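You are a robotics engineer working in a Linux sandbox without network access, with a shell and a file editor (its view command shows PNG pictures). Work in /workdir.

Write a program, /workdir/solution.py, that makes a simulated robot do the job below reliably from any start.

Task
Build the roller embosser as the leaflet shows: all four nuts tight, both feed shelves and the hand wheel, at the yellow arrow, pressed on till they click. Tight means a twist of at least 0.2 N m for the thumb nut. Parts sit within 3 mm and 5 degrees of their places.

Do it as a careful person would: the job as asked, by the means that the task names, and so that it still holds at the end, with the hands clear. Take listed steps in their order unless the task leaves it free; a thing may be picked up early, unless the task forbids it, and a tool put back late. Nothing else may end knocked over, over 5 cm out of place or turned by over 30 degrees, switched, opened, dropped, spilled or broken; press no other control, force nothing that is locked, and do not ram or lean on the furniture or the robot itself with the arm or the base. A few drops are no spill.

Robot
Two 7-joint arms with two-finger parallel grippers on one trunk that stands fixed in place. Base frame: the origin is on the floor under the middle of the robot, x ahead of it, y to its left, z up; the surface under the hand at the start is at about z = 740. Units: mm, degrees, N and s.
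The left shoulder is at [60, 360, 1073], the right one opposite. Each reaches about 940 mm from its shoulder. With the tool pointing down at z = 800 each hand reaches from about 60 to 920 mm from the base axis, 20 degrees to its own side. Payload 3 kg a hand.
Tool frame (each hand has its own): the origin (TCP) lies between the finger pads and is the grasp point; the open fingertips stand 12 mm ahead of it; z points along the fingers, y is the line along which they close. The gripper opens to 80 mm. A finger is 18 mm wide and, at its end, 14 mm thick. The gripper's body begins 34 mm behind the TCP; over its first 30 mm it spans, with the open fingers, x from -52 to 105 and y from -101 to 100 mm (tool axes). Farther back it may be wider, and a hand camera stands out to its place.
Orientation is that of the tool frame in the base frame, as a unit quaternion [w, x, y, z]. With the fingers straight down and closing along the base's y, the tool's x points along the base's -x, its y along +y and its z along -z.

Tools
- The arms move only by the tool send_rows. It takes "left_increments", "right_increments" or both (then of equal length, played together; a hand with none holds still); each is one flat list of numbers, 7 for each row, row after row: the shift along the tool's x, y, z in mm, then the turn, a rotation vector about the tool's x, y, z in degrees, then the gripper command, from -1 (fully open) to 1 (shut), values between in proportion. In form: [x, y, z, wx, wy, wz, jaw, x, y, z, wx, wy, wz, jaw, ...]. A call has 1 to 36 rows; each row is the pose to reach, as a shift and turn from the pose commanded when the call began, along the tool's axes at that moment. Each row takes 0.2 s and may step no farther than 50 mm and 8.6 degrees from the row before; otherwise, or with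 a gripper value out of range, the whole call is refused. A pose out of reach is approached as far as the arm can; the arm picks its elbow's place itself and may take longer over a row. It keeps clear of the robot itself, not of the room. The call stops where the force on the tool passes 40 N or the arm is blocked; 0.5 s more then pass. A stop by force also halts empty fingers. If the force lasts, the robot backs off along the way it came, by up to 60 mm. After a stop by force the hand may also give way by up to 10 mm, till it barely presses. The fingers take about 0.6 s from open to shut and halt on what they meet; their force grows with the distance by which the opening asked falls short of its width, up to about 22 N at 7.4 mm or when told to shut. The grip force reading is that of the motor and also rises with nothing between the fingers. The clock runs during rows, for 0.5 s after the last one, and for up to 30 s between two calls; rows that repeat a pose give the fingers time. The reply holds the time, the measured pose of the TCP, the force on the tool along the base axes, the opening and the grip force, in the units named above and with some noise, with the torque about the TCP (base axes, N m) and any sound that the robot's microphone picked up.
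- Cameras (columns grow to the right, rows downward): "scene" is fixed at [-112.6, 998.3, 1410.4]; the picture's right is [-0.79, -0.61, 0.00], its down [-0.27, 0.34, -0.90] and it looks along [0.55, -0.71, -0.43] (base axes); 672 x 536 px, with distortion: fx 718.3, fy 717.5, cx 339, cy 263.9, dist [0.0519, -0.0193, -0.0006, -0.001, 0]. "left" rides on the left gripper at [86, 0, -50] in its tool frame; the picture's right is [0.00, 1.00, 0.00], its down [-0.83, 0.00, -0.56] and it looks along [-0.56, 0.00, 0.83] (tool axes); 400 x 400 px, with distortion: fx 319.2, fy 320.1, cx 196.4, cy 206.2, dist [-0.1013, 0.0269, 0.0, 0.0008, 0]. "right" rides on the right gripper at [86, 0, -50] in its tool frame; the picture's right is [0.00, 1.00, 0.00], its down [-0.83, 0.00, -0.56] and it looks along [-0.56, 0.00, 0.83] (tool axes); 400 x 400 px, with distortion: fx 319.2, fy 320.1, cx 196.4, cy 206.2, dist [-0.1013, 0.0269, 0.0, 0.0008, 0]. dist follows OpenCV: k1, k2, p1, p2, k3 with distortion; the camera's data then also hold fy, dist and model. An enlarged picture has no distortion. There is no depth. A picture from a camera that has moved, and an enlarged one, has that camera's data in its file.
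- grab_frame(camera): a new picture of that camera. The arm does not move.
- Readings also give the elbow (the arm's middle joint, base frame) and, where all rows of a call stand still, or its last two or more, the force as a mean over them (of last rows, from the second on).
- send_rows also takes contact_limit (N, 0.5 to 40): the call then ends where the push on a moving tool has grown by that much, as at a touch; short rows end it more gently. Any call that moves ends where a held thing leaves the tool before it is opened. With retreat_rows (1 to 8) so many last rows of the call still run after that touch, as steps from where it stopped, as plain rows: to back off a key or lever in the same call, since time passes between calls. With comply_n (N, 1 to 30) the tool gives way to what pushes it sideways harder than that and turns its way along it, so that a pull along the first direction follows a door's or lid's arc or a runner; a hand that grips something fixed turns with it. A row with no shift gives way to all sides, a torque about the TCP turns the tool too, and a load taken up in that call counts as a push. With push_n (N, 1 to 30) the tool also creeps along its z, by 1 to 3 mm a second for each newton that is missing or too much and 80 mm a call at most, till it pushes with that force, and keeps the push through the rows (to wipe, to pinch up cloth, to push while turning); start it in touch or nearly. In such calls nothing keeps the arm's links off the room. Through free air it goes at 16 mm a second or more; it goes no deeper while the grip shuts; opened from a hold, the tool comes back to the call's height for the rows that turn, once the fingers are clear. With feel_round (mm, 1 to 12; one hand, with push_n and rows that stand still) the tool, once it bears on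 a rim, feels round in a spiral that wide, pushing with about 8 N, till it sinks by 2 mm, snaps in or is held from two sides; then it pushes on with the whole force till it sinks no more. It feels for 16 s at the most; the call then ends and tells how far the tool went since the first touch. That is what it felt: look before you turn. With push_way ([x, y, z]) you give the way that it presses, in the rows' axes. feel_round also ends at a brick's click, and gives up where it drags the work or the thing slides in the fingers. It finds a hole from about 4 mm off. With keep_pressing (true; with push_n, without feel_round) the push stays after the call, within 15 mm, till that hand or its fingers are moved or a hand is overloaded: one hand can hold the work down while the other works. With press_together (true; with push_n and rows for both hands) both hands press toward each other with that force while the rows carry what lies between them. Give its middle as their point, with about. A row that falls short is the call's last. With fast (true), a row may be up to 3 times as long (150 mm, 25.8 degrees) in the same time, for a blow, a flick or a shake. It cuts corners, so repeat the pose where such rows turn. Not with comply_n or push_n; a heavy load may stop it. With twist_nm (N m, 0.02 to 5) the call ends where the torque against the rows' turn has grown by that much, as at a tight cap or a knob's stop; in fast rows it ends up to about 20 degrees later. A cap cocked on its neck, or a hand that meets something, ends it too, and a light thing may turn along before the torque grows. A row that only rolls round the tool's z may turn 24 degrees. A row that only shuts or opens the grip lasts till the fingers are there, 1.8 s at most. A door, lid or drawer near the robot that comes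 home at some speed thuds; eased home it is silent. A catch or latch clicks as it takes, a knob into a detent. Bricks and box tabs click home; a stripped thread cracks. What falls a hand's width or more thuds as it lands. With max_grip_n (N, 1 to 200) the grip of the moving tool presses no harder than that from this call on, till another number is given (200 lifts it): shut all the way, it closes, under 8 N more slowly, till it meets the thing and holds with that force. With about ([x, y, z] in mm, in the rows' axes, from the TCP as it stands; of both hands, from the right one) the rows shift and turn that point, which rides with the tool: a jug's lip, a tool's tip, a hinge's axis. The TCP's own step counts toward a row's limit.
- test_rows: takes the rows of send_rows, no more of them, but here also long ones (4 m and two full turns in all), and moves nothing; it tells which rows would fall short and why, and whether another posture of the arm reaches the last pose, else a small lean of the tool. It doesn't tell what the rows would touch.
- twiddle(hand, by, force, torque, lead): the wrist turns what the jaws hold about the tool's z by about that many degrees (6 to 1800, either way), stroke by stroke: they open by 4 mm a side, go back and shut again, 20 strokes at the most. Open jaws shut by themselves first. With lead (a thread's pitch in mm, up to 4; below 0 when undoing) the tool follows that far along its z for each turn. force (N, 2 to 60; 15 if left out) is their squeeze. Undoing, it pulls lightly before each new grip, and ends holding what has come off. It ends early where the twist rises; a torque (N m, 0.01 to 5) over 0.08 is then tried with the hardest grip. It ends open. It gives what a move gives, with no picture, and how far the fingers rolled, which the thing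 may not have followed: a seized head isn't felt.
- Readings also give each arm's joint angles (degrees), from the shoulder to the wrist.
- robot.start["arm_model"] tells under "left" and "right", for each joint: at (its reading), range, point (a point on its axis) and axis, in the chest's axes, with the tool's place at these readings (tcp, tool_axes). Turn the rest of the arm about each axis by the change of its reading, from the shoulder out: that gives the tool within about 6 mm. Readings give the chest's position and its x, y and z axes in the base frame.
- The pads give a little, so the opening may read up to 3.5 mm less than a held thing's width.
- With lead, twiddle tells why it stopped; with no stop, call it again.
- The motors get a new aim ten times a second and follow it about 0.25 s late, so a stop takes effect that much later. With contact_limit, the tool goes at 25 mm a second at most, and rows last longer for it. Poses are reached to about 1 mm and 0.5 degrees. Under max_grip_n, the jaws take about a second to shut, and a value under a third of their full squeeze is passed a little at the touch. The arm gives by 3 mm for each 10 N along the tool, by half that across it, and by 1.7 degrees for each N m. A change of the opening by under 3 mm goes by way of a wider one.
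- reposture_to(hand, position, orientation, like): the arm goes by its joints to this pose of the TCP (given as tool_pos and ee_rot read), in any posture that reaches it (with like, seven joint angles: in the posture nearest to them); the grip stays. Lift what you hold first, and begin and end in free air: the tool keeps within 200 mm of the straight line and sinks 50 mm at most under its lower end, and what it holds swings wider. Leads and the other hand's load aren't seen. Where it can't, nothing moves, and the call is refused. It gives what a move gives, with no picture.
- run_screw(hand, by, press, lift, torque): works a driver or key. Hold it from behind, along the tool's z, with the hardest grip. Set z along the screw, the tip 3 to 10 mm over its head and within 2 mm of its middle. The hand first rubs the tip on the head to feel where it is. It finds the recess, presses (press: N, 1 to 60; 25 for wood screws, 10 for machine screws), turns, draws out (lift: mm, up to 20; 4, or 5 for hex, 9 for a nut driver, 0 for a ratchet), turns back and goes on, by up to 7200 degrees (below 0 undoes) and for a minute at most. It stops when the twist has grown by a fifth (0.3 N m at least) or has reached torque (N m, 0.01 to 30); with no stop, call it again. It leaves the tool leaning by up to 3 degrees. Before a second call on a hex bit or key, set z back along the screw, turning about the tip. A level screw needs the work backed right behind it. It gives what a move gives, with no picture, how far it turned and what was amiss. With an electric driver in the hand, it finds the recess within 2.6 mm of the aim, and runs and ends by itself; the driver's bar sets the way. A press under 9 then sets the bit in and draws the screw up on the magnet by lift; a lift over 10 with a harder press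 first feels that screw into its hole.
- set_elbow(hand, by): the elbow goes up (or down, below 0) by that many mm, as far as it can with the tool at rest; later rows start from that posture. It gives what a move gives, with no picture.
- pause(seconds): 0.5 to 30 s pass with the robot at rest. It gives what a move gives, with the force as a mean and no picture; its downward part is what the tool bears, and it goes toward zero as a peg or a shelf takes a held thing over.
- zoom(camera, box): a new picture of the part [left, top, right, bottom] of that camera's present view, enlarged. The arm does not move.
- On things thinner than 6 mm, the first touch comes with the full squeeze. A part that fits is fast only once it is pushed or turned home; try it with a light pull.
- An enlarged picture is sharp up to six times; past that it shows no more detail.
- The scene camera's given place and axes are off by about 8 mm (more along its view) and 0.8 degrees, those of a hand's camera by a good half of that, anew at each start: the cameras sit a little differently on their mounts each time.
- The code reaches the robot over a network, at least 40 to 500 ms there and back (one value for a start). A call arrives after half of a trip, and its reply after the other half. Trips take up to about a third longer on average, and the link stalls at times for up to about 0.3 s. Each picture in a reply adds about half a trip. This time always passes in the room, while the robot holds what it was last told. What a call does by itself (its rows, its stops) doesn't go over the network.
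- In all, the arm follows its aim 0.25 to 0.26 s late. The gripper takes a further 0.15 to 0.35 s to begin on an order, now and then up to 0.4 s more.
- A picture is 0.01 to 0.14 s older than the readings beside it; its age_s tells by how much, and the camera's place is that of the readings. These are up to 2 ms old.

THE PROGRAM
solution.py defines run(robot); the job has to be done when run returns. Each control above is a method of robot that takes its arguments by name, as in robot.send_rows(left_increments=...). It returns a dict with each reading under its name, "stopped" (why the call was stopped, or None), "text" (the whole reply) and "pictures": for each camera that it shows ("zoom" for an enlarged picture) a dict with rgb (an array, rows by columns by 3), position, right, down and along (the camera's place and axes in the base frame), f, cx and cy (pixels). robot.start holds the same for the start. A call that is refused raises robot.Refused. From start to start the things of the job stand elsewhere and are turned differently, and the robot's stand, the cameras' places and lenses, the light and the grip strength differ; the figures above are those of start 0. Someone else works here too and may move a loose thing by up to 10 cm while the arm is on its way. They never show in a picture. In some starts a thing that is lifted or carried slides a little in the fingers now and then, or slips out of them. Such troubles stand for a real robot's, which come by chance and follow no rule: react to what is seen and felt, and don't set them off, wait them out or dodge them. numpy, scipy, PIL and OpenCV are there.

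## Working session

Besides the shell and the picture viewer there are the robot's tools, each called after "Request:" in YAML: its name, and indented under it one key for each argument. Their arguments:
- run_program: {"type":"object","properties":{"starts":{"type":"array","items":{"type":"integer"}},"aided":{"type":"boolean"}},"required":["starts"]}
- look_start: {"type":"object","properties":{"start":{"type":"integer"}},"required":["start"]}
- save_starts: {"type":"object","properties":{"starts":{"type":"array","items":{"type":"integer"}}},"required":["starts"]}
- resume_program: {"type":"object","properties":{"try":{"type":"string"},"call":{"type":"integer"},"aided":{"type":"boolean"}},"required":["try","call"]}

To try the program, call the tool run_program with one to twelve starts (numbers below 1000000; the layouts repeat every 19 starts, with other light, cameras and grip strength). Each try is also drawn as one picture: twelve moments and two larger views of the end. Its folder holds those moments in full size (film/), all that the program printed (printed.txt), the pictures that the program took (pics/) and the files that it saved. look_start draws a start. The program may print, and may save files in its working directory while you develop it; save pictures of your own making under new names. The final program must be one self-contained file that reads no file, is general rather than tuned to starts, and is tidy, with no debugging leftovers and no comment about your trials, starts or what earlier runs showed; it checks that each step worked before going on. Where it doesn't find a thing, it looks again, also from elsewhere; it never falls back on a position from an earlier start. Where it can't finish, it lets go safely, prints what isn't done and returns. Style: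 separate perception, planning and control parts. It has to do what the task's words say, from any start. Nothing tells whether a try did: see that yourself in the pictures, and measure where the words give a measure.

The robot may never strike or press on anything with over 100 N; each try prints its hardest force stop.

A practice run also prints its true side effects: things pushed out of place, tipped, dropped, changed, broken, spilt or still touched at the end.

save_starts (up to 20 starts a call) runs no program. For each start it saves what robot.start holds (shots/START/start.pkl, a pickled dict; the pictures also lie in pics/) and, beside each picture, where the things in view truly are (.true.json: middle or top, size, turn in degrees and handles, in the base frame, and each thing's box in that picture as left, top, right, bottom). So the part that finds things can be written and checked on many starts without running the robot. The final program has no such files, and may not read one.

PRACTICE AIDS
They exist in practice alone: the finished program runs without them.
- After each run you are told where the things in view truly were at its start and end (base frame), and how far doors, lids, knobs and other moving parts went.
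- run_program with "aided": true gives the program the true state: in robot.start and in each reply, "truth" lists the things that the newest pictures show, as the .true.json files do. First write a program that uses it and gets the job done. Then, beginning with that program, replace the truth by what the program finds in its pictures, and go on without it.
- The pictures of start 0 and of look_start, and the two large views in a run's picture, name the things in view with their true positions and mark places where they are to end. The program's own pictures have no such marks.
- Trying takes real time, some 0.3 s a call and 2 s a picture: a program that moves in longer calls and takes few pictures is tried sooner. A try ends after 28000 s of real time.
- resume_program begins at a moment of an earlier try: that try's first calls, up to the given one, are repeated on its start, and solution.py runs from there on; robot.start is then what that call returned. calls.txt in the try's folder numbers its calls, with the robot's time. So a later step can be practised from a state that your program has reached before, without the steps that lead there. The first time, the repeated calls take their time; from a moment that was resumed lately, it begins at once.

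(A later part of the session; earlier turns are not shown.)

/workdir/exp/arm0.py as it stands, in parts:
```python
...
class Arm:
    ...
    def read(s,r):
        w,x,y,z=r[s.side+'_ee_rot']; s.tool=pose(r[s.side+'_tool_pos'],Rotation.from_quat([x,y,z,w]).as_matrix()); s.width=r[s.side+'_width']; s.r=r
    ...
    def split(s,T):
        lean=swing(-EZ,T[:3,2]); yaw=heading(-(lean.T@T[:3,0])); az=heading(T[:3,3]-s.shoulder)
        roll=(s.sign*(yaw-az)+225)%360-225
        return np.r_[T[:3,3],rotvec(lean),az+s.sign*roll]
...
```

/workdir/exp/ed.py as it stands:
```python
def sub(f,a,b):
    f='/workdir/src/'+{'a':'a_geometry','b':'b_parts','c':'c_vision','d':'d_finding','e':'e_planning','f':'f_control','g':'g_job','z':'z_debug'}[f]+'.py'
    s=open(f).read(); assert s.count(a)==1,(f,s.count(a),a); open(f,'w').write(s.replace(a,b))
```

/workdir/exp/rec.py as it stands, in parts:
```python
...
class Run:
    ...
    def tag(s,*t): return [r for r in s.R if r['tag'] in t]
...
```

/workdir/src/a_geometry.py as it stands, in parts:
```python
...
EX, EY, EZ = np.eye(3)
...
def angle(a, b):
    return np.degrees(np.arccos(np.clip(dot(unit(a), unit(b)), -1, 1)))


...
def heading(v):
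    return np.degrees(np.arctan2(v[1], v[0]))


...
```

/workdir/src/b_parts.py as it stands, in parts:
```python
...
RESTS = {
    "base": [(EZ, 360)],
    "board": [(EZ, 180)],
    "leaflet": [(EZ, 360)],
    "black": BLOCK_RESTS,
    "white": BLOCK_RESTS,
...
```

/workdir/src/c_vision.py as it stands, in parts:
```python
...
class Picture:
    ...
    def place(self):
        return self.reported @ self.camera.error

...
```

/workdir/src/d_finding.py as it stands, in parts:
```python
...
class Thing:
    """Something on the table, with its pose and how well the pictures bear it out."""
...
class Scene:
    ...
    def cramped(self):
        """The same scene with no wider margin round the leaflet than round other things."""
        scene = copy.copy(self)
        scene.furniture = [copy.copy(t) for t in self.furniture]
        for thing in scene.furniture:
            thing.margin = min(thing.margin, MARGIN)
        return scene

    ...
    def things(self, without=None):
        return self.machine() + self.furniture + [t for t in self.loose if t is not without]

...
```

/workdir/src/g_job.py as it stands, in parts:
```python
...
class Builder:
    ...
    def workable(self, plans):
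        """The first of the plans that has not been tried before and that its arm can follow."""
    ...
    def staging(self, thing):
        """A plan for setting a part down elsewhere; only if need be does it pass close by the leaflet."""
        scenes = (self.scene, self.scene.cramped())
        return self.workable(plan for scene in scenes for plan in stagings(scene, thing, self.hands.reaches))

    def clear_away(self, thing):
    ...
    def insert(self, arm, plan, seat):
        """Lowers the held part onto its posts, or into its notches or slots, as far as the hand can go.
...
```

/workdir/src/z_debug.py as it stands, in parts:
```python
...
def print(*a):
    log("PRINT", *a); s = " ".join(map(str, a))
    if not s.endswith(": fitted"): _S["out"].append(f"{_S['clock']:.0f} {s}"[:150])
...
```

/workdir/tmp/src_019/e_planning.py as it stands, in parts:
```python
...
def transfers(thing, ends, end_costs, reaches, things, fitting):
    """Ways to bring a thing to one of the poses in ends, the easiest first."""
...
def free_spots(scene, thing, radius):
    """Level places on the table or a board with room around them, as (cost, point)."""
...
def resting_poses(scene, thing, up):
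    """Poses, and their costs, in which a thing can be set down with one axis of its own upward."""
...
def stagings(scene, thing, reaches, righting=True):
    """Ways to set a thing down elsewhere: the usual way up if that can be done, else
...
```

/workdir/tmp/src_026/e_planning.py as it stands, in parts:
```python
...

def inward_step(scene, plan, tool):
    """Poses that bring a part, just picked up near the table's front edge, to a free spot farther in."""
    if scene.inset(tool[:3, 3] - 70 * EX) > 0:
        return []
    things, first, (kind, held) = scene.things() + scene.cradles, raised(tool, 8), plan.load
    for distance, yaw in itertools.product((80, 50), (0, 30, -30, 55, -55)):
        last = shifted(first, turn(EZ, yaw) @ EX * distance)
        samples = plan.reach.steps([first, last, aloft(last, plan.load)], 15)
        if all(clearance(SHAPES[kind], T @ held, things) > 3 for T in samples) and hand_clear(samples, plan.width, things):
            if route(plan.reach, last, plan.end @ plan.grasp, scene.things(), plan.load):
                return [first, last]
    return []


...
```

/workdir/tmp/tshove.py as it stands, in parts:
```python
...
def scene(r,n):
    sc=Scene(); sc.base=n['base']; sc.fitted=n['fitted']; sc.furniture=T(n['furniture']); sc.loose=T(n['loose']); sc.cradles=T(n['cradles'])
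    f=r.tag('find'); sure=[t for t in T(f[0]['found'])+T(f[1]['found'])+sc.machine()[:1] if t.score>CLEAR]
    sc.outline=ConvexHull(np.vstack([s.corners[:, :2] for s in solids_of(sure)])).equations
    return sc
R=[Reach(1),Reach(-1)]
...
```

```bash
cd /workdir && cat tmp/tshove.py; cat exp/rec.py; cat src/z_debug.py; cat lg.sh raw.sh
```

```text
import sys,time; sys.path.insert(0,'exp')
from rec import *
def scene(r,n):
    sc=Scene(); sc.base=n['base']; sc.fitted=n['fitted']; sc.furniture=T(n['furniture']); sc.loose=T(n['loose']); sc.cradles=T(n['cradles'])
    f=r.tag('find'); sure=[t for t in T(f[0]['found'])+T(f[1]['found'])+sc.machine()[:1] if t.score>CLEAR]
    sc.outline=ConvexHull(np.vstack([s.corners[:, :2] for s in solids_of(sure)])).equations
    return sc
R=[Reach(1),Reach(-1)]
if __name__=='__main__':
 for name,k,p in (('025_start47',3,(476,116)),('025_start48',-1,(774,132))):
  r=Run(name); sc=scene(r,r.tag('noplan')[k]); th=min(sc.loose,key=lambda t:np.linalg.norm(t.middle[:2]-p))
  t=time.time(); W=open_ways(sc,th); print(name,th.kind,th.middle.round(),round(heading(th.place[:3,0])),'inset',sc.inset(th.middle),[round(heading(w)) for w in W],time.time()-t)
  for w in (W[6:] if k<0 else []):
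    for op in (0,80):
        t=time.time(); o=next(shoves(sc,th,R,w,op),None); print(' ',round(heading(w)),op,o and (o[0].sign,o[1][:3,3].round(),round(heading(-o[1][:3,0])),round(lean_of(o[1]))),round(time.time()-t,1))
import sys,pickle,glob,re,functools; sys.path.insert(0,'/workdir/src'); sys.path.insert(0,'/workdir/exp')
from g_job import *
from sheet import sheet
from PIL import Image
class Run:
    def __init__(s,name):
        s.dir=glob.glob(f'/workdir/runs/{name}')[0]; s.R=[]
        with open(s.dir+'/rec.pkl','rb') as f:
            while True:
                try: s.R.append(pickle.load(f))
                except Exception: break
        s.files=sorted((f for f in glob.glob(s.dir+'/pics/*.png') if not f.split('/')[-1].startswith('000_')),key=lambda f:int(f.split('/')[-1].split('_')[0]))
        s.meta={r['n']:r for r in s.R if r['tag']=='pic'}; s.cams={}
        for r in s.tag('cal')[-1:]:
            for k,(e,c) in r['cams'].items(): s.cams[k]=Camera(); s.cams[k].error,s.cams[k].cast=e,c
    def tag(s,*t): return [r for r in s.R if r['tag'] in t]
    @functools.cache
    def pic(s,n):
        m=s.meta[n]; p=Picture(dict(m['meta'],rgb=np.array(Image.open(s.files[n-1]).convert('RGB'))),s.cams.get(m['cam'],Camera()),m['opening']); p.n=n; p.truth=m['truth']; return p
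    def pics(s,r): return [s.pic(n) for n in r['pics']]
def T(l): return [Thing(*x) for x in l]
def crop(p,th,size=130,out=330,blinds=(),text='',dots=True):
    u,d=p.project(th.middle[None]); u=u[0]; r=size/2*p.focal[0]/d[0]; z=out/2/r
    M=np.array([[z,0,out/2-z*u[0]],[0,z,out/2-z*u[1]]]); im=cv2.warpAffine(p.rgb,M,(out,out),flags=cv2.INTER_CUBIC); im=np.clip(im*(170/max(60,np.percentile(im,90))),0,255).astype(np.uint8)
    m=Match(p,th.shape,th.place,.6,blinds)
    if m.count and dots:
        for q,w in zip(p.project(apply(th.place,m.local))[0],m.agreement()): cv2.circle(im,tuple(int(round(x*8)) for x in M@np.r_[q,1]),7,(0,255,0) if w>.4 else (255,0,0),-1,cv2.LINE_AA,3)
    cv2.putText(im,f'{text}#{p.n} {th.kind} {th.score:.2f} {angle(th.place[:3,2],EZ):.0f}',(3,14),0,.5,(255,255,0),1); return im
def scene_of(run):
    sc=Scene(); sc.base=run.tag('cal')[-1]['base']; f=run.tag('find'); sc.furniture=T(f[0]['found']); sc.loose=T(f[1]['found']); sc.cradles=[t for t in sc.loose if t.kind in('grey','pink','wheel')]; return sc


# ---------------- debugging harness (not part of the final program) ----------------
import pickle, time, traceback, builtins
_LOG, _REC, _S = open("log.txt", "w"), open("rec.pkl", "wb"), dict(clock=0, n=0, truth=[], t0=time.time(), out=[])
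def log(*a):
    _LOG.write(f"[{_S['clock']:.0f}] " + " ".join(str(x) for x in a) + "\n"); _LOG.flush()
def print(*a):
    log("PRINT", *a); s = " ".join(map(str, a))
    if not s.endswith(": fitted"): _S["out"].append(f"{_S['clock']:.0f} {s}"[:150])
def rec(tag, **k):
    pickle.dump(dict(tag=tag, clock=_S["clock"], **k), _REC); _REC.flush()
def r1(x): return np.round(np.asarray(x, float), 1).tolist()
def show(T): return f"{r1(T[:3,3])} y{heading(T[:3,0]):.1f} t{angle(T[:3,2],EZ):.1f}"
def dif(A, B, frame=np.eye(4)):
    x = offset(A, B); return f"{r1(x[:3] @ frame[:3,:3])}{r1(np.degrees(x[3:] @ frame[:3,:3]))}"
KN = {'embosser': 'base', 'black': 'black', 'white': 'white', 'red': 'red', 'grey': 'grey', 'pink': 'pink', 'cream': 'shelf', 'bridge': 'bridge', 'thumb': 'nut', 'hand': 'wheel'}
def tru(kind, p):
    c = [t for t in _S["truth"] if (KN.get(t["name"].split()[0]) == kind or kind in t["name"]) and "centre" in t]
    if not c: return ""
    t = min(c, key=lambda t: np.linalg.norm(np.array(t["centre"]) - p)); return f"TRUE{t['centre']} y{t.get('yaw')} t{t.get('tilt')}"
def ids(ps): return [p.n for p in ps]
def things(ts): return [(t.kind, t.place, t.score) for t in ts]
class _Robot:
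    def __init__(s, r): s._r, s.start, s.Refused = r, r.start, r.Refused
    def __getattr__(s, name):
        def call(**k):
            try: r = getattr(s._r, name)(**k)
            except s.Refused as e: log("REFUSED", name, str(e)[:300]); raise
            _S["clock"] = r.get("clock", _S["clock"])
            if name in ("grab_frame", "zoom"): _S["truth"] = r.get("truth", []); _S["n"] += 1; return r
            h = k.get("hand") or ("left" if "left_increments" in k else "right")
            if name == "test_rows":
                if "fall short" in r["text"]: log("  test", h, r["text"].replace("\n", " ")[22:140])
                return r
            o = {a: (round(b, 1) if isinstance(b, float) else b) for a, b in k.items() if "incr" not in a and a not in ("hand", "position", "orientation", "like", "push_way")}
            rows = k.get(h + "_increments", [])
            extra = " | ".join(l for l in r["text"].split("\n") if not l.startswith(("left", "right", "chest", "clock", "stop")))
            log("   ", name[:4], h[0], len(rows) // 7, o or "", r[h + "_tool_pos"], "F", r[h + "_wrist_force"], "w", r[h + "_width"], f"g{r[h + '_grip_force']} T{r[h + '_torque'][2]}" if name == "twiddle" or "twist_nm" in k else "", "j", [int(j) for j in r[h + "_joint angles"]] if len(rows) != 7 else "", "STOP " + re.sub(r"stopped in | \(\w+ hand\)|; the commanded pose.*|the force on the tool | by as much as was asked", "", r["stopped"])[:130] if r.get("stopped") else "", extra[-120:])
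            return r
        return call
_pinit = Picture.__init__
def _pi(s, data, camera, opening):
    _pinit(s, data, camera, opening); s.n = _S["n"]
    rec("pic", n=s.n, meta={k: v for k, v in data.items() if k != "rgb"}, opening=opening, cam=id(camera), error=camera.error, cast=camera.cast, truth=_S["truth"])
Picture.__init__ = _pi
def wrap(owner, name, after):
    f = owner[name] if isinstance(owner, dict) else getattr(owner, name)
    def g(*a, **k):
        t = time.time(); pre = getattr(a[0], "base", None); r = f(*a, **k); _S["dt"], _S["pre"] = round(time.time() - t), pre
        try: after(r, *a, **k)
        except Exception: log(traceback.format_exc())
        return r
    owner.__setitem__(name, g) if isinstance(owner, dict) else setattr(owner, name, g)
_G = globals()
def _cal(r, sightings, base):
    cams = list(dict.fromkeys(p.camera for p, _ in sightings))
    log("CAL", len(sightings), show(r[0]), round(r[1], 2), tru("base", r[0][:3, 3]), [dif(np.eye(4), c.error) for c in cams]); rec("cal", base=r[0], cams={id(c): (c.error, c.cast) for c in cams}, pics=ids(p for p, _ in sightings))
wrap(_G, "calibrate", _cal)
def _find(r, wanted, pictures, low, high, others, *a, **k):
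    log("FIND", f"{_S['dt']}s", wanted, ids(pictures), "; ".join(f"{t.kind} {t.score:.2f} {t.middle.round().astype(int).tolist()} t{angle(t.place[:3,2],EZ):.0f}" for t in r)); rec("find", wanted=wanted, pics=ids(pictures), low=low, high=high, others=things(others), found=things(r))
wrap(_G, "find", _find)
def _again(r, thing, pictures, others):
    log("AGAIN", thing.kind, f"{_S['dt']}s", ids(pictures), r and f"{r.score:.2f} {show(r.place)} d{dif(thing.place, r.place)}", tru(thing.kind, thing.middle)); rec("again", kind=thing.kind, old=thing.place, place=r and r.place, score=r and r.score, pics=ids(pictures), others=things(others))
wrap(_G, "find_again", _again)
def _conf(r, thing, pictures, latest, others):
    log("CONF", latest.n, None if r is None else dif(thing.place, r), tru(thing.kind, thing.middle)); rec("conf", kind=thing.kind, old=thing.place, place=r, pics=[latest.n], others=things(others))
wrap(_G, "confirmed", _conf)
def _held(r, kind, expected, tool, picture, margin):
    log("HELD", kind, picture.n, round(r[1], 2), dif(expected, r[0], tool), show(r[0]), tru(kind, r[0][:3, 3])); rec("held", kind=kind, old=expected, place=r[0], score=r[1], tool=tool, pics=[picture.n], others=[])
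wrap(_G, "held_pose", _held)
def _track(r, scene, pictures, held=(), needed=0):
    others = scene.machine()[1:] + list(held) + scene.loose
    log("BASE", ids(pictures), r, round(quality(SHAPES["base"], scene.base, pictures, solids_of(others)), 2), dif(_S["pre"], scene.base), show(scene.base), tru("base", scene.base[:3, 3])); rec("base", kind="base", place=scene.base, old=_S["pre"], pics=ids(pictures), others=things(others))
wrap(Scene, "track_base", _track)
def _seat(r, scene, kind, seat, pictures):
    log("SEAT", kind, ids(pictures), round(r.score, 2), dif(scene.base @ seat, r.place, scene.base), show(r.place), tru(kind, r.middle)); rec("seat", kind=kind, place=r.place, old=scene.base @ seat, score=r.score, pics=ids(pictures), others=things(scene.things()))
wrap(_G, "part_at_seat", _seat)
def _nsh(r, expected, picture):
    log("NUT", picture.n, r1(r), round(fit(SHAPES["nut"], shifted(expected, r), [picture], stiffness(0.3, 0.3), FINE)[1], 2), r1(expected[:3, 3] + r), tru("nut", expected[:3, 3]), tru("base", expected[:3, 3])); rec("nut", kind="nut", old=expected, place=shifted(expected, r), pics=[picture.n], others=[])
wrap(_G, "nut_shift", _nsh)
def _work(r, b, plans):
    log("PLAN", f"{_S['dt']}s", r and f"{r.thing.kind} arm{r.reach.sign} w{r.width}/{r.opening} lean {lean_of(r.start @ r.grasp):.0f}>{lean_of(r.end @ r.grasp):.0f} to {show(r.end)} grasp{r1(r.grasp[:3,3])}")
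    if r is None: rec("noplan", base=b.scene.base, fitted=b.scene.fitted, furniture=things(b.scene.furniture), loose=things(b.scene.loose), cradles=things(b.scene.cradles))
wrap(Builder, "workable", _work)
_run = run
def run(robot):
    try: _run(_Robot(robot))
    except Exception: _S["out"].append(traceback.format_exc()[-900:]); log(traceback.format_exc())
    builtins.print("\n".join(_S["out"][-8:]), f"| {_S['clock']:.0f}s sim, {time.time() - _S['t0']:.0f}s real, {_S['n']} pics")
#!/bin/bash
# lg.sh RUN [grep pattern] [width]
grep -v '^\[[0-9]*\]     ' runs/$1/log.txt | grep -v '\]   test' | grep -E "${2:-.}" | cut -c1-${3:-200}
#!/bin/bash
# raw.sh RUN FROM TO [width] : raw log without settles/joints/tests
awk -F'[][]' -v a=$2 -v b=$3 '$2>=a && $2<=b' runs/$1/log.txt | grep -v '\]   test' | grep -vE 'send . 1  .* j +$' | sed -E "s/ j \[[^]]*\]//; s/'contact_limit'/cl/; s/'comply_n'/co/; s/^\[([0-9]+)\] +/\1 /; s/, /,/g" | cut -c1-${4:-170}
```

```bash
cd /workdir && ./lg.sh 031_start74 'PLAN|PRINT|AGAIN' 190 | awk -F'[][]' '$2>=650 && $2<=1250'
```

```text
[699] AGAIN white 0s [59, 60] 0.75 [629.1, -238.1, 763.1] y60.1 t0.0 d[-0.9, 1.9, 0.3][0.0, -0.0, 0.1] TRUE[629.0, -238.0, 763.0] y-120.0 t0
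[699] PLAN 1s white arm-1 w20/38 lean 0>0 to [571.1, -121.0, 809.2] y97.7 t0.0 grasp[0.0, 0.0, 7.0]
[749] PRINT white bearing block: fitted
[768] AGAIN white 0s [64, 65] 0.74 [737.7, 116.3, 749.8] y-179.2 t90.0 d[0.1, 0.8, 0.4][0.6, -1.7, -0.1] TRUE[738.0, 117.0, 750.0] y32.0 t90
[768] PLAN 0s None
[768] PLAN 3s white arm1 w74/80 lean 0>0 to [750.0, 240.0, 749.8] y120.0 t90.0 grasp[5.0, 0.0, 0.0]
[768] PRINT white bearing block: setting it down elsewhere for a better grip
[818] AGAIN white 0s [67, 68] 0.70 [750.2, 240.8, 749.8] y129.3 t90.0 d[0.2, 0.8, 0.0][-0.0, -0.0, -0.2] TRUE[750.0, 242.0, 750.0] y-93.0 t90
[818] PLAN 0s None
[818] PLAN 1s white arm1 w74/80 lean 0>0 to [750.0, 240.0, 749.8] y120.0 t90.0 grasp[5.0, 0.0, 0.0]
[818] PRINT white bearing block: setting it down elsewhere for a better grip
[867] AGAIN white 0s [70, 71] 0.66 [748.9, 239.3, 749.8] y116.6 t90.0 d[-1.1, -0.7, 0.0][-0.0, -0.0, -0.3] TRUE[749.0, 240.0, 750.0] y-93.0 t90
[867] PLAN 0s None
[867] PLAN 3s white arm1 w74/80 lean 25>25 to [750.0, 240.0, 749.8] y90.0 t90.0 grasp[8.2, 0.0, -3.8]
[867] PRINT white bearing block: setting it down elsewhere for a better grip
[918] AGAIN white 0s [73, 74] 0.69 [748.4, 240.0, 750.0] y104.1 t90.0 d[-1.6, 0.0, 0.2][-0.0, -0.0, -0.2] TRUE[748.0, 241.0, 750.0] y-123.0 t90
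[918] PLAN 0s None
[918] PLAN 2s white arm1 w30/48 lean 5>5 to [750.0, 240.0, 749.8] y60.0 t90.0 grasp[5.0, 15.4, 0.0]
[918] PRINT white bearing block: setting it down elsewhere for a better grip
[950] PRINT white bearing block: no grip for fitting it was found
[968] AGAIN white 0s [76, 77] 0.69 [750.9, 238.9, 750.1] y111.0 t90.0 d[0.9, -1.1, 0.2][-0.0, -0.0, -0.3] TRUE[751.0, 240.0, 750.0] y-154.0 t90
[968] PLAN 0s None
[968] PLAN 1s white arm1 w30/48 lean 0>0 to [750.0, 240.0, 749.8] y30.0 t90.0 grasp[5.0, 15.0, 0.0]
[968] PRINT white bearing block: setting it down elsewhere for a better grip
[1018] AGAIN white 0s [79, 80] 0.67 [746.8, 236.8, 750.0] y-161.2 t90.0 d[-3.2, -3.2, 0.1][0.0, -0.0, 0.1] TRUE[747.0, 238.0, 750.0] y177.0 t90
[1018] PLAN 0s None
[1018] PLAN 2s white arm1 w30/48 lean 0>0 to [750.0, 240.0, 749.8] y30.0 t90.0 grasp[5.0, 15.0, 0.0]
[1018] PRINT white bearing block: setting it down elsewhere for a better grip
[1069] AGAIN white 0s [82, 83] 0.68 [749.6, 239.9, 749.8] y108.9 t90.0 d[-0.4, -0.1, 0.0][-0.0, -0.0, -0.3] TRUE[749.0, 241.0, 750.0] y177.0 t90
[1069] PLAN 0s None
[1069] PLAN 2s white arm1 w30/48 lean 0>0 to [750.0, 240.0, 749.8] y30.0 t90.0 grasp[5.0, -15.0, 0.0]
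[1069] PRINT white bearing block: setting it down elsewhere for a better grip
[1121] AGAIN white 0s [85, 86] 0.68 [749.1, 238.6, 749.8] y96.9 t90.0 d[-0.9, -1.4, 0.0][-0.0, -0.0, -0.3] TRUE[749.0, 240.0, 750.0] y177.0 t90
[1121] PLAN 0s None
[1121] PLAN 4s white arm1 w74/80 lean 40>36 to [750.0, 240.0, 756.8] y-90.0 t14.0 grasp[-10.0, 0.0, 8.4]
[1121] PRINT white bearing block: setting it down elsewhere for a better grip
[1160] PRINT white bearing block: no grip for fitting it was found
[1179] AGAIN white 1s [88, 89] 0.75 [748.6, 244.5, 755.0] y89.8 t0.0 d[-1.4, 4.5, -1.8][-0.0, -21.9, 178.4] TRUE[748.0, 245.0, 755.0] y90.0 t0
[1179] PLAN 2s white arm1 w20/38 lean 5>5 to [548.9, 37.0, 809.0] y97.8 t0.0 grasp[0.0, 0.3, 7.0]
[1218] PRINT white bearing block: fitted
[1236] AGAIN pink 0s [93, 94] 0.72 [478.8, -310.1, 765.6] y-90.1 t0.2 d[2.1, -0.0, -0.4][0.1, -0.0, -0.0] TRUE[478.0, -321.0, 767.0] y180.0 t90
[1236] PLAN 1s pink arm-1 w30/42 lean 5>5 to [559.4, -43.1, 819.0] y97.7 t0.0 grasp[0.4, 0.0, 5.0]
```

```bash
cd /workdir && cat > tmp/tstage.py <<'E'
import sys,time; sys.path.insert(0,'tmp'); sys.path.insert(0,'exp')
from tshove import *
r=Run('031_start74')
for n in r.tag('noplan'):
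    if not 760<n['clock']<1130: continue
    sc=scene(r,n); th=[t for t in sc.loose if t.kind=='white'][0]
    print(round(n['clock']),th.middle.round(),'z heading',round(heading(th.place[:3,2])), 'spots',[(round(c,1),p[:2].astype(int).tolist()) for c,p in free_spots(sc,th,40)])
    t=time.time(); P=list(stagings(sc,th,R))
    print('   ',round(time.time()-t,1),[(p.reach.sign,int(p.width),round(angle(p.end[:3,2],EZ)),p.end[:2,3].astype(int).tolist()) for p in P][:10],len(P))
n=r.tag('noplan')[-1]; sc=scene(r,n)
for t in sc.things(): print(t.kind,t.middle.round(),round(heading(t.place[:3,0])),t.margin)
E
python tmp/tstage.py; grep -n "RESTS" -A14 src/b_parts.py | head -40; grep -n "def cramped" -B2 -A12 src/d_finding.py; grep -n "def inset" -B10 -A6 src/d_finding.py
```

```text
768 [738. 116. 750.] z heading 16 spots [(np.float64(1.7), [630, -240]), (np.float64(1.8), [750, 240])]
    1.3 [] 0
818 [750. 241. 750.] z heading -60 spots [(np.float64(1.7), [630, -240]), (np.float64(1.8), [750, 240])]
    2.1 [(1, 74, 90, [750, 240]), (1, 74, 90, [750, 240]), (1, 74, 90, [750, 240]), (1, 74, 90, [750, 240]), (1, 74, 90, [750, 240]), (1, 74, 90, [750, 240]), (1, 74, 90, [750, 240]), (1, 74, 90, [750, 240]), (1, 74, 90, [750, 240]), (1, 74, 90, [750, 240])] 15
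867 [749. 239. 750.] z heading -60 spots [(np.float64(1.7), [630, -240]), (np.float64(1.8), [750, 240])]
    2.0 [(1, 74, 90, [750, 240]), (1, 74, 90, [750, 240]), (1, 74, 90, [750, 240]), (1, 74, 90, [750, 240]), (1, 74, 90, [750, 240]), (1, 74, 90, [750, 240]), (1, 74, 90, [750, 240]), (1, 74, 90, [750, 240]), (1, 74, 90, [750, 240]), (1, 74, 90, [750, 240])] 15
918 [748. 240. 750.] z heading -90 spots [(np.float64(1.7), [630, -240]), (np.float64(1.8), [750, 240])]
    1.7 [(1, 30, 90, [750, 240]), (1, 30, 90, [750, 240]), (1, 30, 90, [750, 240]), (1, 74, 90, [750, 240]), (1, 74, 90, [750, 240]), (1, 74, 90, [750, 240]), (1, 30, 90, [750, 240]), (1, 30, 90, [750, 240]), (1, 30, 90, [750, 240]), (1, 74, 90, [750, 240])] 18
968 [751. 239. 750.] z heading -120 spots [(np.float64(1.7), [630, -240]), (np.float64(1.8), [750, 240])]
    1.8 [(1, 30, 90, [750, 240]), (1, 30, 90, [750, 240]), (1, 30, 90, [750, 240]), (1, 30, 90, [750, 240]), (1, 30, 90, [750, 240]), (1, 30, 90, [750, 240]), (1, 74, 90, [750, 240]), (1, 74, 90, [750, 240]), (1, 74, 90, [750, 240]), (1, 74, 90, [750, 240])] 18
1018 [747. 237. 750.] z heading -150 spots [(np.float64(1.7), [630, -240]), (np.float64(1.8), [750, 240])]
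    1.3 [(1, 30, 90, [750, 240]), (1, 30, 90, [750, 240]), (1, 30, 90, [750, 240]), (1, 30, 90, [750, 240]), (1, 30, 90, [750, 240]), (1, 30, 90, [750, 240])] 6
1069 [750. 240. 750.] z heading -150 spots [(np.float64(1.7), [630, -240]), (np.float64(1.8), [750, 240])]
    1.1 [(1, 30, 90, [750, 240]), (1, 30, 90, [750, 240]), (1, 30, 90, [750, 240]), (1, 30, 90, [750, 240]), (1, 30, 90, [750, 240]), (1, 30, 90, [750, 240])] 6
1121 [749. 239. 750.] z heading -150 spots [(np.float64(1.7), [630, -240]), (np.float64(1.8), [750, 240])]
    1.1 [(1, 30, 90, [750, 240]), (1, 30, 90, [750, 240]), (1, 30, 90, [750, 240]), (1, 30, 90, [750, 240]), (1, 30, 90, [750, 240]), (1, 30, 90, [750, 240])] 6
base [560. -42. 740.] 98 2.0
black [ 570. -121.  776.] 98 2.0
black [549.  37. 776.] 98 2.0
grey [561. -42. 788.] 98 2.0
white [ 571. -122.  811.] 98 2.0
board [ 534. -311.  744.] 0 1.2
board [534. 209. 744.] 180 1.2
leaflet [781. -59. 740.] 6 14.0
bridge [ 706. -354.  750.] 175 2.0
shelf [398. 368. 775.] 101 2.0
pink [ 477. -310.  766.] -90 2.0
shelf [436. 190. 780.] 8 2.0
red [555. 278. 753.] 110 2.0
red [667. 255. 753.] -1 2.0
wheel [ 554. -310.  775.] -90 2.0
nut [564. 211. 756.] 0 2.0
nut [593. 143. 755.] -15 2.0
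nut [718. -62. 748.] -2 2.0
nut [526. 114. 756.] 3 2.0
white [749. 239. 750.] 97 2.0
131:BLOCK_RESTS = [(EZ, 180), (EX, 360), (-EZ, 180), (EY, 360)]
132:RESTS = {
133-    "base": [(EZ, 360)],
134-    "board": [(EZ, 180)],
135-    "leaflet": [(EZ, 360)],
136:    "black": BLOCK_RESTS,
137:    "white": BLOCK_RESTS,
138-    "red": [(EZ, 180), (EX, 180), (unit((1, 0, 1.5)), 360)],
139-    "grey": [(EZ, 180)],
140-    "pink": [(EZ, 360)],
141-    "shelf": [(EZ, 180), (EY, 360), (-EZ, 180), (EX, 360)],
142-    "bridge": [(EZ, 180), (EY, 360), (unit((0, 0.67, -1)), 360)],
143-    "nut": [(EZ, 1), (EX, 360), (unit((1, 0, 0.9)), 360), (-EZ, 1), (unit((1, 0, -0.9)), 360)],
144-    "wheel": [(EZ, 360), (EX, 1), (-EX, 1)],
145-}
146-
147-
148-# Where each part ends, in the base's frame.
149-SEATS = {
150-    "black": [(80, 0, 35.8), (-80, 0, 35.8)],
151-    "grey": [(0, 0, 48.3)],
246-        return -(points[..., :2] @ self.outline[:, :2].T + self.outline[:, 2]).max(-1)
247-
248:    def cramped(self):
249-        """The same scene with no wider margin round the leaflet than round other things."""
250-        scene = copy.copy(self)
251-        scene.furniture = [copy.copy(t) for t in self.furniture]
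252-        for thing in scene.furniture:
253-            thing.margin = min(thing.margin, MARGIN)
254-        return scene
255-
256-    def machine(self):
257-        if self.base is None:
258-            return []
259-        return [Thing("base", self.base)] + [Thing(kind, self.base @ seat) for kind, seat in self.fitted]
260-
234-        self.loose = []
235-        self.cradles = []
236-        self.outline = None
237-
238-    def mark_table(self):
239-        """Notes the stands of the round parts, and the patch of table that the things prove to be there."""
240-        self.cradles = [Thing(t.kind, t.place) for t in self.loose if t.kind in ("grey", "pink", "wheel")]
241-        sure = [t for t in self.things() if t.score > CLEAR]
242-        self.outline = ConvexHull(np.vstack([s.corners[:, :2] for s in solids_of(sure)])).equations
243-
244:    def inset(self, points):
245-        """How far points lie inside the patch of table that is known to be there."""
246-        return -(points[..., :2] @ self.outline[:, :2].T + self.outline[:, 2]).max(-1)
247-
248-    def cramped(self):
249-        """The same scene with no wider margin round the leaflet than round other things."""
250-        scene = copy.copy(self)
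```

```bash
cd /workdir && grep -n "righting\|stagings(" src/*.py; cat exp/ed.py; cat > tmp/tstage2.py <<'E'
import sys,time; sys.path.insert(0,'tmp'); sys.path.insert(0,'exp')
from tshove import *
r=Run('031_start74')
def placings(scene, thing, reaches, ends, costs):
    if len(ends):
        costs = costs + np.linalg.norm(ends[:, :2, 3] - scene.base[:2, 3], axis=1) / 400
        yield from itertools.islice(transfers(thing, ends, costs, reaches, scene.things(without=thing), False), 18)
def rightings(scene, thing, reaches):
    return placings(scene, thing, reaches, *resting_poses(scene, thing, EZ))
N=[n for n in r.tag('noplan') if 760<n['clock']<1130]
for n in N:
    sc=scene(r,n); th=[t for t in sc.loose if t.kind=='white'][0]
    print(round(n['clock']),[next(rightings(s,th,R),None) is not None for s in (sc,sc.cramped())])
sc=scene(r,N[0]); th=[t for t in sc.loose if t.kind=='white'][0]
present=min((EX,-EX),key=lambda up: angle(up, th.place[2,:3]))
ends,costs=resting_poses(sc,th,present)
for j in range(0,len(ends),9):
    moved=Thing('white',ends[j]); later=copy.copy(sc); later.loose=[moved if t is th else t for t in sc.loose]
    t=time.time(); p=next(rightings(later,moved,R),None)
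    print(ends[j][:2,3],round(heading(ends[j][:3,2])),p and (p.reach.sign,p.end[:2,3],round(angle(p.end[:3,2],EZ))),round(time.time()-t,1))
E
python tmp/tstage2.py
```

```text
src/e_planning.py:379:def stagings(scene, thing, reaches, righting=True):
src/e_planning.py:387:    if righting:
src/e_planning.py:427:        return next(itertools.chain(fittings(rest, thing, reaches), stagings(rest, thing, reaches)), None) is not None
src/g_job.py:306:        return self.workable(plan for scene in scenes for plan in stagings(scene, thing, self.hands.reaches))
src/g_job.py:310:        if next(stagings(self.scene, thing, self.hands.reaches), None) is None:
def sub(f,a,b):
    f='/workdir/src/'+{'a':'a_geometry','b':'b_parts','c':'c_vision','d':'d_finding','e':'e_planning','f':'f_control','g':'g_job','z':'z_debug'}[f]+'.py'
    s=open(f).read(); assert s.count(a)==1,(f,s.count(a),a); open(f,'w').write(s.replace(a,b))
768 [False, False]
818 [False, False]
867 [False, False]
918 [False, False]
968 [False, False]
1018 [False, True]
1069 [False, True]
1121 [False, True]
[ 630. -240.] 180 None 0.6
[ 630. -240.] -150 None 0.3
[ 630. -240.] -120 None 0.4
[ 630. -240.] -90 (-1, array([ 630., -240.]), 14) 0.6
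[ 630. -240.] -60 None 0.3
[ 630. -240.] -30 (-1, array([ 630., -240.]), 14) 0.4
[ 630. -240.] 0 (-1, array([ 630., -240.]), 14) 0.5
[ 630. -240.] 30 (-1, array([ 630., -240.]), 14) 0.3
[ 630. -240.] 60 None 0.4
[ 630. -240.] 90 None 0.5
[ 630. -240.] 120 None 0.5
[ 630. -240.] 150 None 0.5
[750. 240.] 180 (1, array([750., 240.]), 7) 0.2
[750. 240.] -150 None 0.3
[750. 240.] -120 None 0.3
[750. 240.] -90 None 0.2
[750. 240.] -60 None 0.2
[750. 240.] -30 None 0.2
[750. 240.] 0 None 0.2
[750. 240.] 30 None 0.2
[750. 240.] 60 (1, array([750., 240.]), 7) 0.2
[750. 240.] 90 (1, array([750., 240.]), 7) 0.2
[750. 240.] 120 (1, array([750., 240.]), 7) 0.2
[750. 240.] 150 (1, array([750., 240.]), 7) 0.2
```

```bash
cd /workdir && python - <<'E'
import sys; sys.path.insert(0,'exp')
from ed import sub
s=open('src/e_planning.py').read()
a=s.index('def stagings('); b=s.index('def inward_step(')
new='''def steady_sides(kind):
    """The axes of a part that can be upward when it is set down, the usual one first."""
    ups = [up for up, _ in RESTS[kind] if np.abs(up).max() == 1]
    return ups + [-up for up in ups if up[2] == 0 and kind not in ("nut", "wheel")]


def settings(scene, thing, reaches, ends, costs):
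    """Ways to set a thing down in one of the poses in ends, rather near the machine than far from it."""
    if len(ends):
        costs = costs + np.linalg.norm(ends[:, :2, 3] - scene.base[:2, 3], axis=1) / 400
        yield from itertools.islice(transfers(thing, ends, costs, reaches, scene.things(without=thing), False), 18)


def rightings(scene, thing, reaches):
    """Ways to set a thing down the usual way up, or else a quarter turn nearer to that."""
    usual, *others = steady_sides(thing.kind)
    nearer = [up for up in others if angle(up, usual) < angle(thing.place[2, :3], usual) - 45]
    for up in [usual] + nearer[:2]:
        yield from settings(scene, thing, reaches, *resting_poses(scene, thing, up))


def stagings(scene, thing, reaches, foresight=False):
    """Ways to set a thing down elsewhere: righted if that can be done, else as it lies but with
    more room around it. With foresight, those come first after which it can be righted."""
    def can_be_righted(end):
        later, moved = copy.copy(scene), Thing(thing.kind, end)
        later.loose = [moved if t is thing else t for t in scene.loose]
        return next(rightings(later, moved, reaches), None) is not None

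    yield from rightings(scene, thing, reaches)
    sides = steady_sides(thing.kind)
    present = min(sides, key=lambda up: angle(up, thing.place[2, :3]))
    if present is not sides[0]:
        ends, costs = resting_poses(scene, thing, present)
        if foresight:
            level = [j for j, end in enumerate(ends) if angle(end[2, :3], present) < 1]
            promising = [j for j in level[:48] if can_be_righted(ends[j])]
            yield from settings(scene, thing, reaches, ends[promising], costs[promising])
        yield from settings(scene, thing, reaches, ends, costs)


'''
open('src/e_planning.py','w').write(s[:a]+new+s[b:])
sub('g','''        scenes = (self.scene, self.scene.cramped())
        return self.workable(plan for scene in scenes for plan in stagings(scene, thing, self.hands.reaches))
''','''        return self.workable(plan for scene in (self.scene, self.scene.cramped())
                             for plan in stagings(scene, thing, self.hands.reaches, foresight=True))
''')
E
cat > tmp/tstage3.py <<'E'
import sys,time,glob,importlib.util; sys.path.insert(0,'tmp'); sys.path.insert(0,'exp')
from tshove import *
src=open('tmp/src_031/e_planning.py').read(); old=src[src.index('def stagings('):src.index('def inward_step(')].replace('def stagings','def old_stagings')
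exec(old)
def d(p): return p and (p.reach.sign,int(p.width),round(angle(p.end[:3,2],EZ)),p.end[:2,3].astype(int).tolist(),round(heading(p.end[:3,1])))
for name in sorted(glob.glob('runs/031_*')+glob.glob('runs/028_*')+glob.glob('runs/025_*')):
    name=name.split('/')[1]
    try: r=Run(name)
    except Exception as e: print(name,e); continue
    seen=set()
    for i,n in enumerate(r.R):
        if n['tag']!='noplan' or 'cradles' not in n: continue
        ag=[x for x in r.R[:i] if x['tag']=='again'][-1]
        if id(ag) in seen or ag['place'] is None: continue
        seen.add(id(ag))
        if len(seen)>3: break
        sc=scene(r,n); th=min(sc.loose,key=lambda t:np.linalg.norm(t.middle-ag['place'][:3,3]))
        t=time.time(); o=next((p for s in (sc,sc.cramped()) for p in old_stagings(s,th,R)),None); t1=time.time()
        p=next((p for s in (sc,sc.cramped()) for p in stagings(s,th,R,True)),None)
        print(name,round(n['clock']),th.kind,round(angle(th.place[:3,2],EZ)),d(o),'SAME' if d(o)==d(p) else d(p),round(t1-t),round(time.time()-t1),flush=True)
E
timeout 500 python tmp/tstage3.py
```

```text
025_start38 1386 nut 49 (1, 25, 7, [525, 240], -60) SAME 1 1
025_start38 1730 nut 58 (1, 25, 90, [645, 225], -120) (1, 25, 90, [465, 240], -120) 12 38
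025_start38 1802 nut 91 (1, 25, 14, [570, 300], -60) SAME 1 1
025_start39 447 white 1 (1, 74, 0, [465, 240], 30) SAME 1 1
025_start40 201 black 1 (-1, 20, 0, [480, 255], -90) SAME 1 1
025_start40 914 red 3 (1, 74, 0, [555, 330], -150) SAME 1 1
025_start44 1963 nut 92 (1, 25, 90, [615, 240], 180) (1, 25, 90, [540, 225], 150) 2 44
025_start44 2026 nut 93 (1, 25, 14, [540, 300], -60) SAME 1 1
025_start45 852 red 1 (1, 74, 0, [585, 285], 30) SAME 2 2
025_start47 460 white 3 (1, 74, 0, [480, 285], -90) SAME 1 1
025_start47 910 red 0 (1, 74, 0, [480, 330], -150) SAME 2 2
025_start47 1707 nut 92 None SAME 59 175
025_start48 241 black 1 (-1, 74, 0, [540, 165], 30) SAME 1 1
025_start48 537 white 0 (1, 20, 0, [555, 225], 60) SAME 4 4
025_start48 560 white 0 (1, 20, 0, [555, 225], 60) SAME 4 4
025_start50 1945 nut 93 (1, 25, 90, [660, 255], -120) (1, 25, 90, [525, 300], 150) 1 32
025_start50 2003 nut 93 (1, 25, 14, [645, 255], 150) SAME 1 1
028_start47 454 white 2 (1, 74, 0, [480, 285], -90) SAME 1 1
028_start47 864 red 0 (1, 74, 0, [480, 330], -150) SAME 2 2
028_start47 2003 nut 90 (-1, 25, 90, [390, 285], -120) SAME 6 45
028_start57 1420 nut 48 (1, 25, 7, [555, 240], -60) SAME 1 1
```

```bash
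cd /workdir && python - <<'E'
import sys; sys.path.insert(0,'exp')
from ed import sub
sub('g','foresight=True))','foresight=thing.troubles > 1))')
E
sed -i "s#sorted(glob.glob('runs/031_\*')+glob.glob('runs/028_\*')+glob.glob('runs/025_\*'))#sorted(glob.glob('runs/031_*74'))#; s/len(seen)>3/len(seen)>8/" tmp/tstage3.py && timeout 300 python tmp/tstage3.py
```

```text
031_start74 418 white 0 (-1, 74, 0, [630, -240], 150) SAME 1 1
031_start74 631 white 0 (-1, 74, 0, [630, -240], 150) SAME 1 1
031_start74 768 white 90 (1, 74, 90, [750, 240], -150) (1, 74, 90, [750, 240], -30) 2 19
031_start74 818 white 90 (1, 74, 90, [750, 240], -150) (1, 74, 90, [750, 240], 0) 0 9
031_start74 867 white 90 (1, 74, 90, [750, 240], -150) (1, 74, 90, [750, 240], 0) 0 9
031_start74 918 white 90 (1, 30, 90, [750, 240], 150) (1, 30, 90, [750, 240], 90) 0 9
031_start74 968 white 90 (1, 30, 90, [750, 240], 120) (1, 30, 90, [750, 240], 90) 1 8
031_start74 1018 white 90 (1, 30, 90, [750, 240], 120) (1, 30, 90, [750, 240], 90) 0 8
```

```bash
cd /workdir && cat src/f_control.py
```

```text
from e_planning import *  # module

# ======================================================================
# Control: one arm's moves, touches and pictures
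# ======================================================================


class Setback(Exception):
    """A step did not work, but it can be tried again."""


class Dropped(Setback):
    """The part has left the fingers."""


class Unfinished(Exception):
    """The job can't go on."""


class Arm:
    """Keeps track of the pose last commanded (aim) beside the pose measured (tool)."""

    ROWS = 21
    REST_POSTURE = [-24, -25, 0, 140, 0, 65, -24]

    def __init__(self, robot, side):
        self.robot, self.side = robot, side
        self.reach = Reach(1 if side == "left" else -1)
        self.camera = Camera()
        self.clicks = 0
        self.opening, self.strength = 80.0, 0.0
        self.parked = False
        self._read(robot.start)
        self.aim = self.tool

    def _read(self, reply):
        w, x, y, z = reply[self.side + "_ee_rot"]
        self.tool = pose(reply[self.side + "_tool_pos"], Rotation.from_quat([x, y, z, w]).as_matrix())
        self.force = np.array(reply[self.side + "_wrist_force"], float)
        self.width, self.squeeze = reply[self.side + "_width"], reply[self.side + "_grip_force"]
        self.roll = reply[self.side + "_joint angles"][-1]
        self.stopped, self.text = reply.get("stopped"), reply.get("text", "")
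        self.clicks += bool(re.search(r"heard:.*(snap|click)", self.text))

    @property
    def loaded(self):
        return self.opening == 0 and self.width > 1.5

    def _rows(self, poses):
        numbers, last = [], ORIGIN
        for T in inverse(self.aim) @ np.array(poses):
            short = rotvec(T[:3, :3])
            last = min(short, short - 360 * unit(short), key=lambda v: np.linalg.norm(v - last))
            numbers += [*T[:3, 3], *last, 1 - self.opening / 40]
        return {self.side + "_increments": [float(v) for v in numbers]}

    def _send(self, poses, **options):
        self.parked = False
        self._read(self.robot.send_rows(**self._rows(poses), **options))
        gave_way = self.stopped or "comply_n" in options or "push_n" in options
        self.aim = self.tool if gave_way else poses[-1]
        if self.stopped and "left the tool" in self.stopped:
            self.opening = min(80.0, self.width + 24)
            self._read(self.robot.send_rows(**self._rows([self.aim] * 3)))
            raise Dropped("it slipped out of the fingers")

    def go(self, *goals, stride=45, rest=0, **options):
        """Moves through the goals. Tells whether a touch or a block stopped it."""
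        way = self.reach.steps([self.aim, *goals], stride, roll=self.roll)
        way += way[-1:] * rest
        for first in range(0, len(way), self.ROWS):
            self._send(way[first:first + self.ROWS], **options)
            if self.stopped:
                return True
            distance, degrees = gap(self.aim, self.tool)
            if distance > 25 or degrees > 10:
                self.settle()
                raise Setback("the arm fell short of its way")
        return False

    def move(self, *goals, **options):
        """A move that is meant to meet nothing."""
        if self.go(*goals, **options):
            raise Setback("the hand met something on its way")

    def settle(self):
        """Waits till the tool is still, and brings the aim into line with where that is."""
        for _ in range(4):
            before = self.tool
            self._send([self.aim])
            if gap(before, self.tool)[0] < 0.3:
                break
        distance, degrees = gap(self.aim, self.tool)
        self.aim = between(self.aim, self.tool, 0.3 if distance < 1.5 and degrees < 1.2 else 1.0)

    def arrive(self, *goals, within=1.5, **options):
        """Moves through the goals and comes to rest at the last one."""
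        for way in (goals, goals[-1:], goals[-1:]):
            self.move(*way, rest=2, **options)
            self.settle()
            distance, degrees = gap(self.tool, goals[-1])
            if distance < within and degrees < within:
                return
        if distance > within + 3 or degrees > within + 2:
            raise Setback("the arm can't reach its place")

    def can_follow(self, poses):
        way = self.reach.steps([self.aim, *poses], 400, 50, self.roll)
        try:
            return "fall short" not in self.robot.test_rows(**self._rows(way))["text"]
        except self.robot.Refused:
            return False

    def grip(self, opening):
        self.opening = float(opening)
        self._send([self.aim])

    def push(self, way, distance, force, stride=2.0, **options):
        """Goes along a direction till the push has grown by force. Tells whether it has."""
        return self.go(shifted(self.aim, way * distance), stride=stride, contact_limit=float(force), **options)

    def feel(self, way, force, radius):
        """Feels round for a hole while pushing along a direction."""
        self._send([self.aim] * 36, push_n=force, feel_round=radius, push_way=(way @ self.aim[:3, :3]).tolist())

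    def twiddle(self, degrees, torque):
        """Screws down what is between the fingers, stroke by stroke. Tells whether the twist rose to a torque."""
        self._read(self.robot.twiddle(hand=self.side, by=degrees, force=20, torque=torque, lead=2))
        self.aim, self.opening, reason = self.tool, max(self.width, 39.0), self.stopped
        if self.width < 35:
            self.grip(self.opening)
        if reason and not re.search(r"torque asked|at about [\d.]+ N m", reason):
            raise Setback("the turning was stopped")
        return bool(reason)

    def twist(self, degrees, step, **options):
        """One clockwise stroke with the hardest grip, after which the fingers open again.
        Tells whether a limit on the torque ended it."""
        opening = self.opening
        try:
            self.grip(0)
            self.strength = self.squeeze
            self._send([self.aim @ pose(R=turn(EZ, a)) for a in range(step, degrees + 1, step)], **options)
            return "torque" in (self.stopped or "")
        finally:
            self.grip(opening)

    def look(self, target=None, size=None):
        """A picture from the hand's camera; with a size in mm, enlarged to that much round a target."""
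        if size is None:
            data = self.robot.grab_frame(camera=self.side)["pictures"][self.side]
        else:
            x, y, depth = apply(inverse(self.tool @ MOUNT @ self.camera.error), target)
            lens = self.robot.start["pictures"][self.side]
            half = min(lens["f"] * size / depth / 2, 195)
            u, v = np.clip(np.array([x, y]) * lens["f"] / depth + (lens["cx"], lens["cy"]), half, 399 - half)
            corners = [int(c) for c in (u - half, v - half, u + half, v + half)]
            data = self.robot.zoom(camera=self.side, box=corners)["pictures"]["zoom"]
        return Picture(data, self.camera, self.width)

    def park(self):
        """Goes up and out to its own side, and there takes a posture with the elbow up."""
        if self.parked:
            return
        place = pose((400, 600 * self.reach.sign, 1080), DOWN)
        high = aloft(self.aim)
        try:
            self.go(high)
            self.go(raised(high, max(0, 980 - high[2, 3])), place)
        except Setback:
            pass
        self._read(self.robot.reposture_to(hand=self.side, position=place[:3, 3].tolist(),
                                           orientation=[0, 0, 1, 0], like=self.REST_POSTURE))
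        self.aim = self.tool
        self.settle()
        self.parked = True
```

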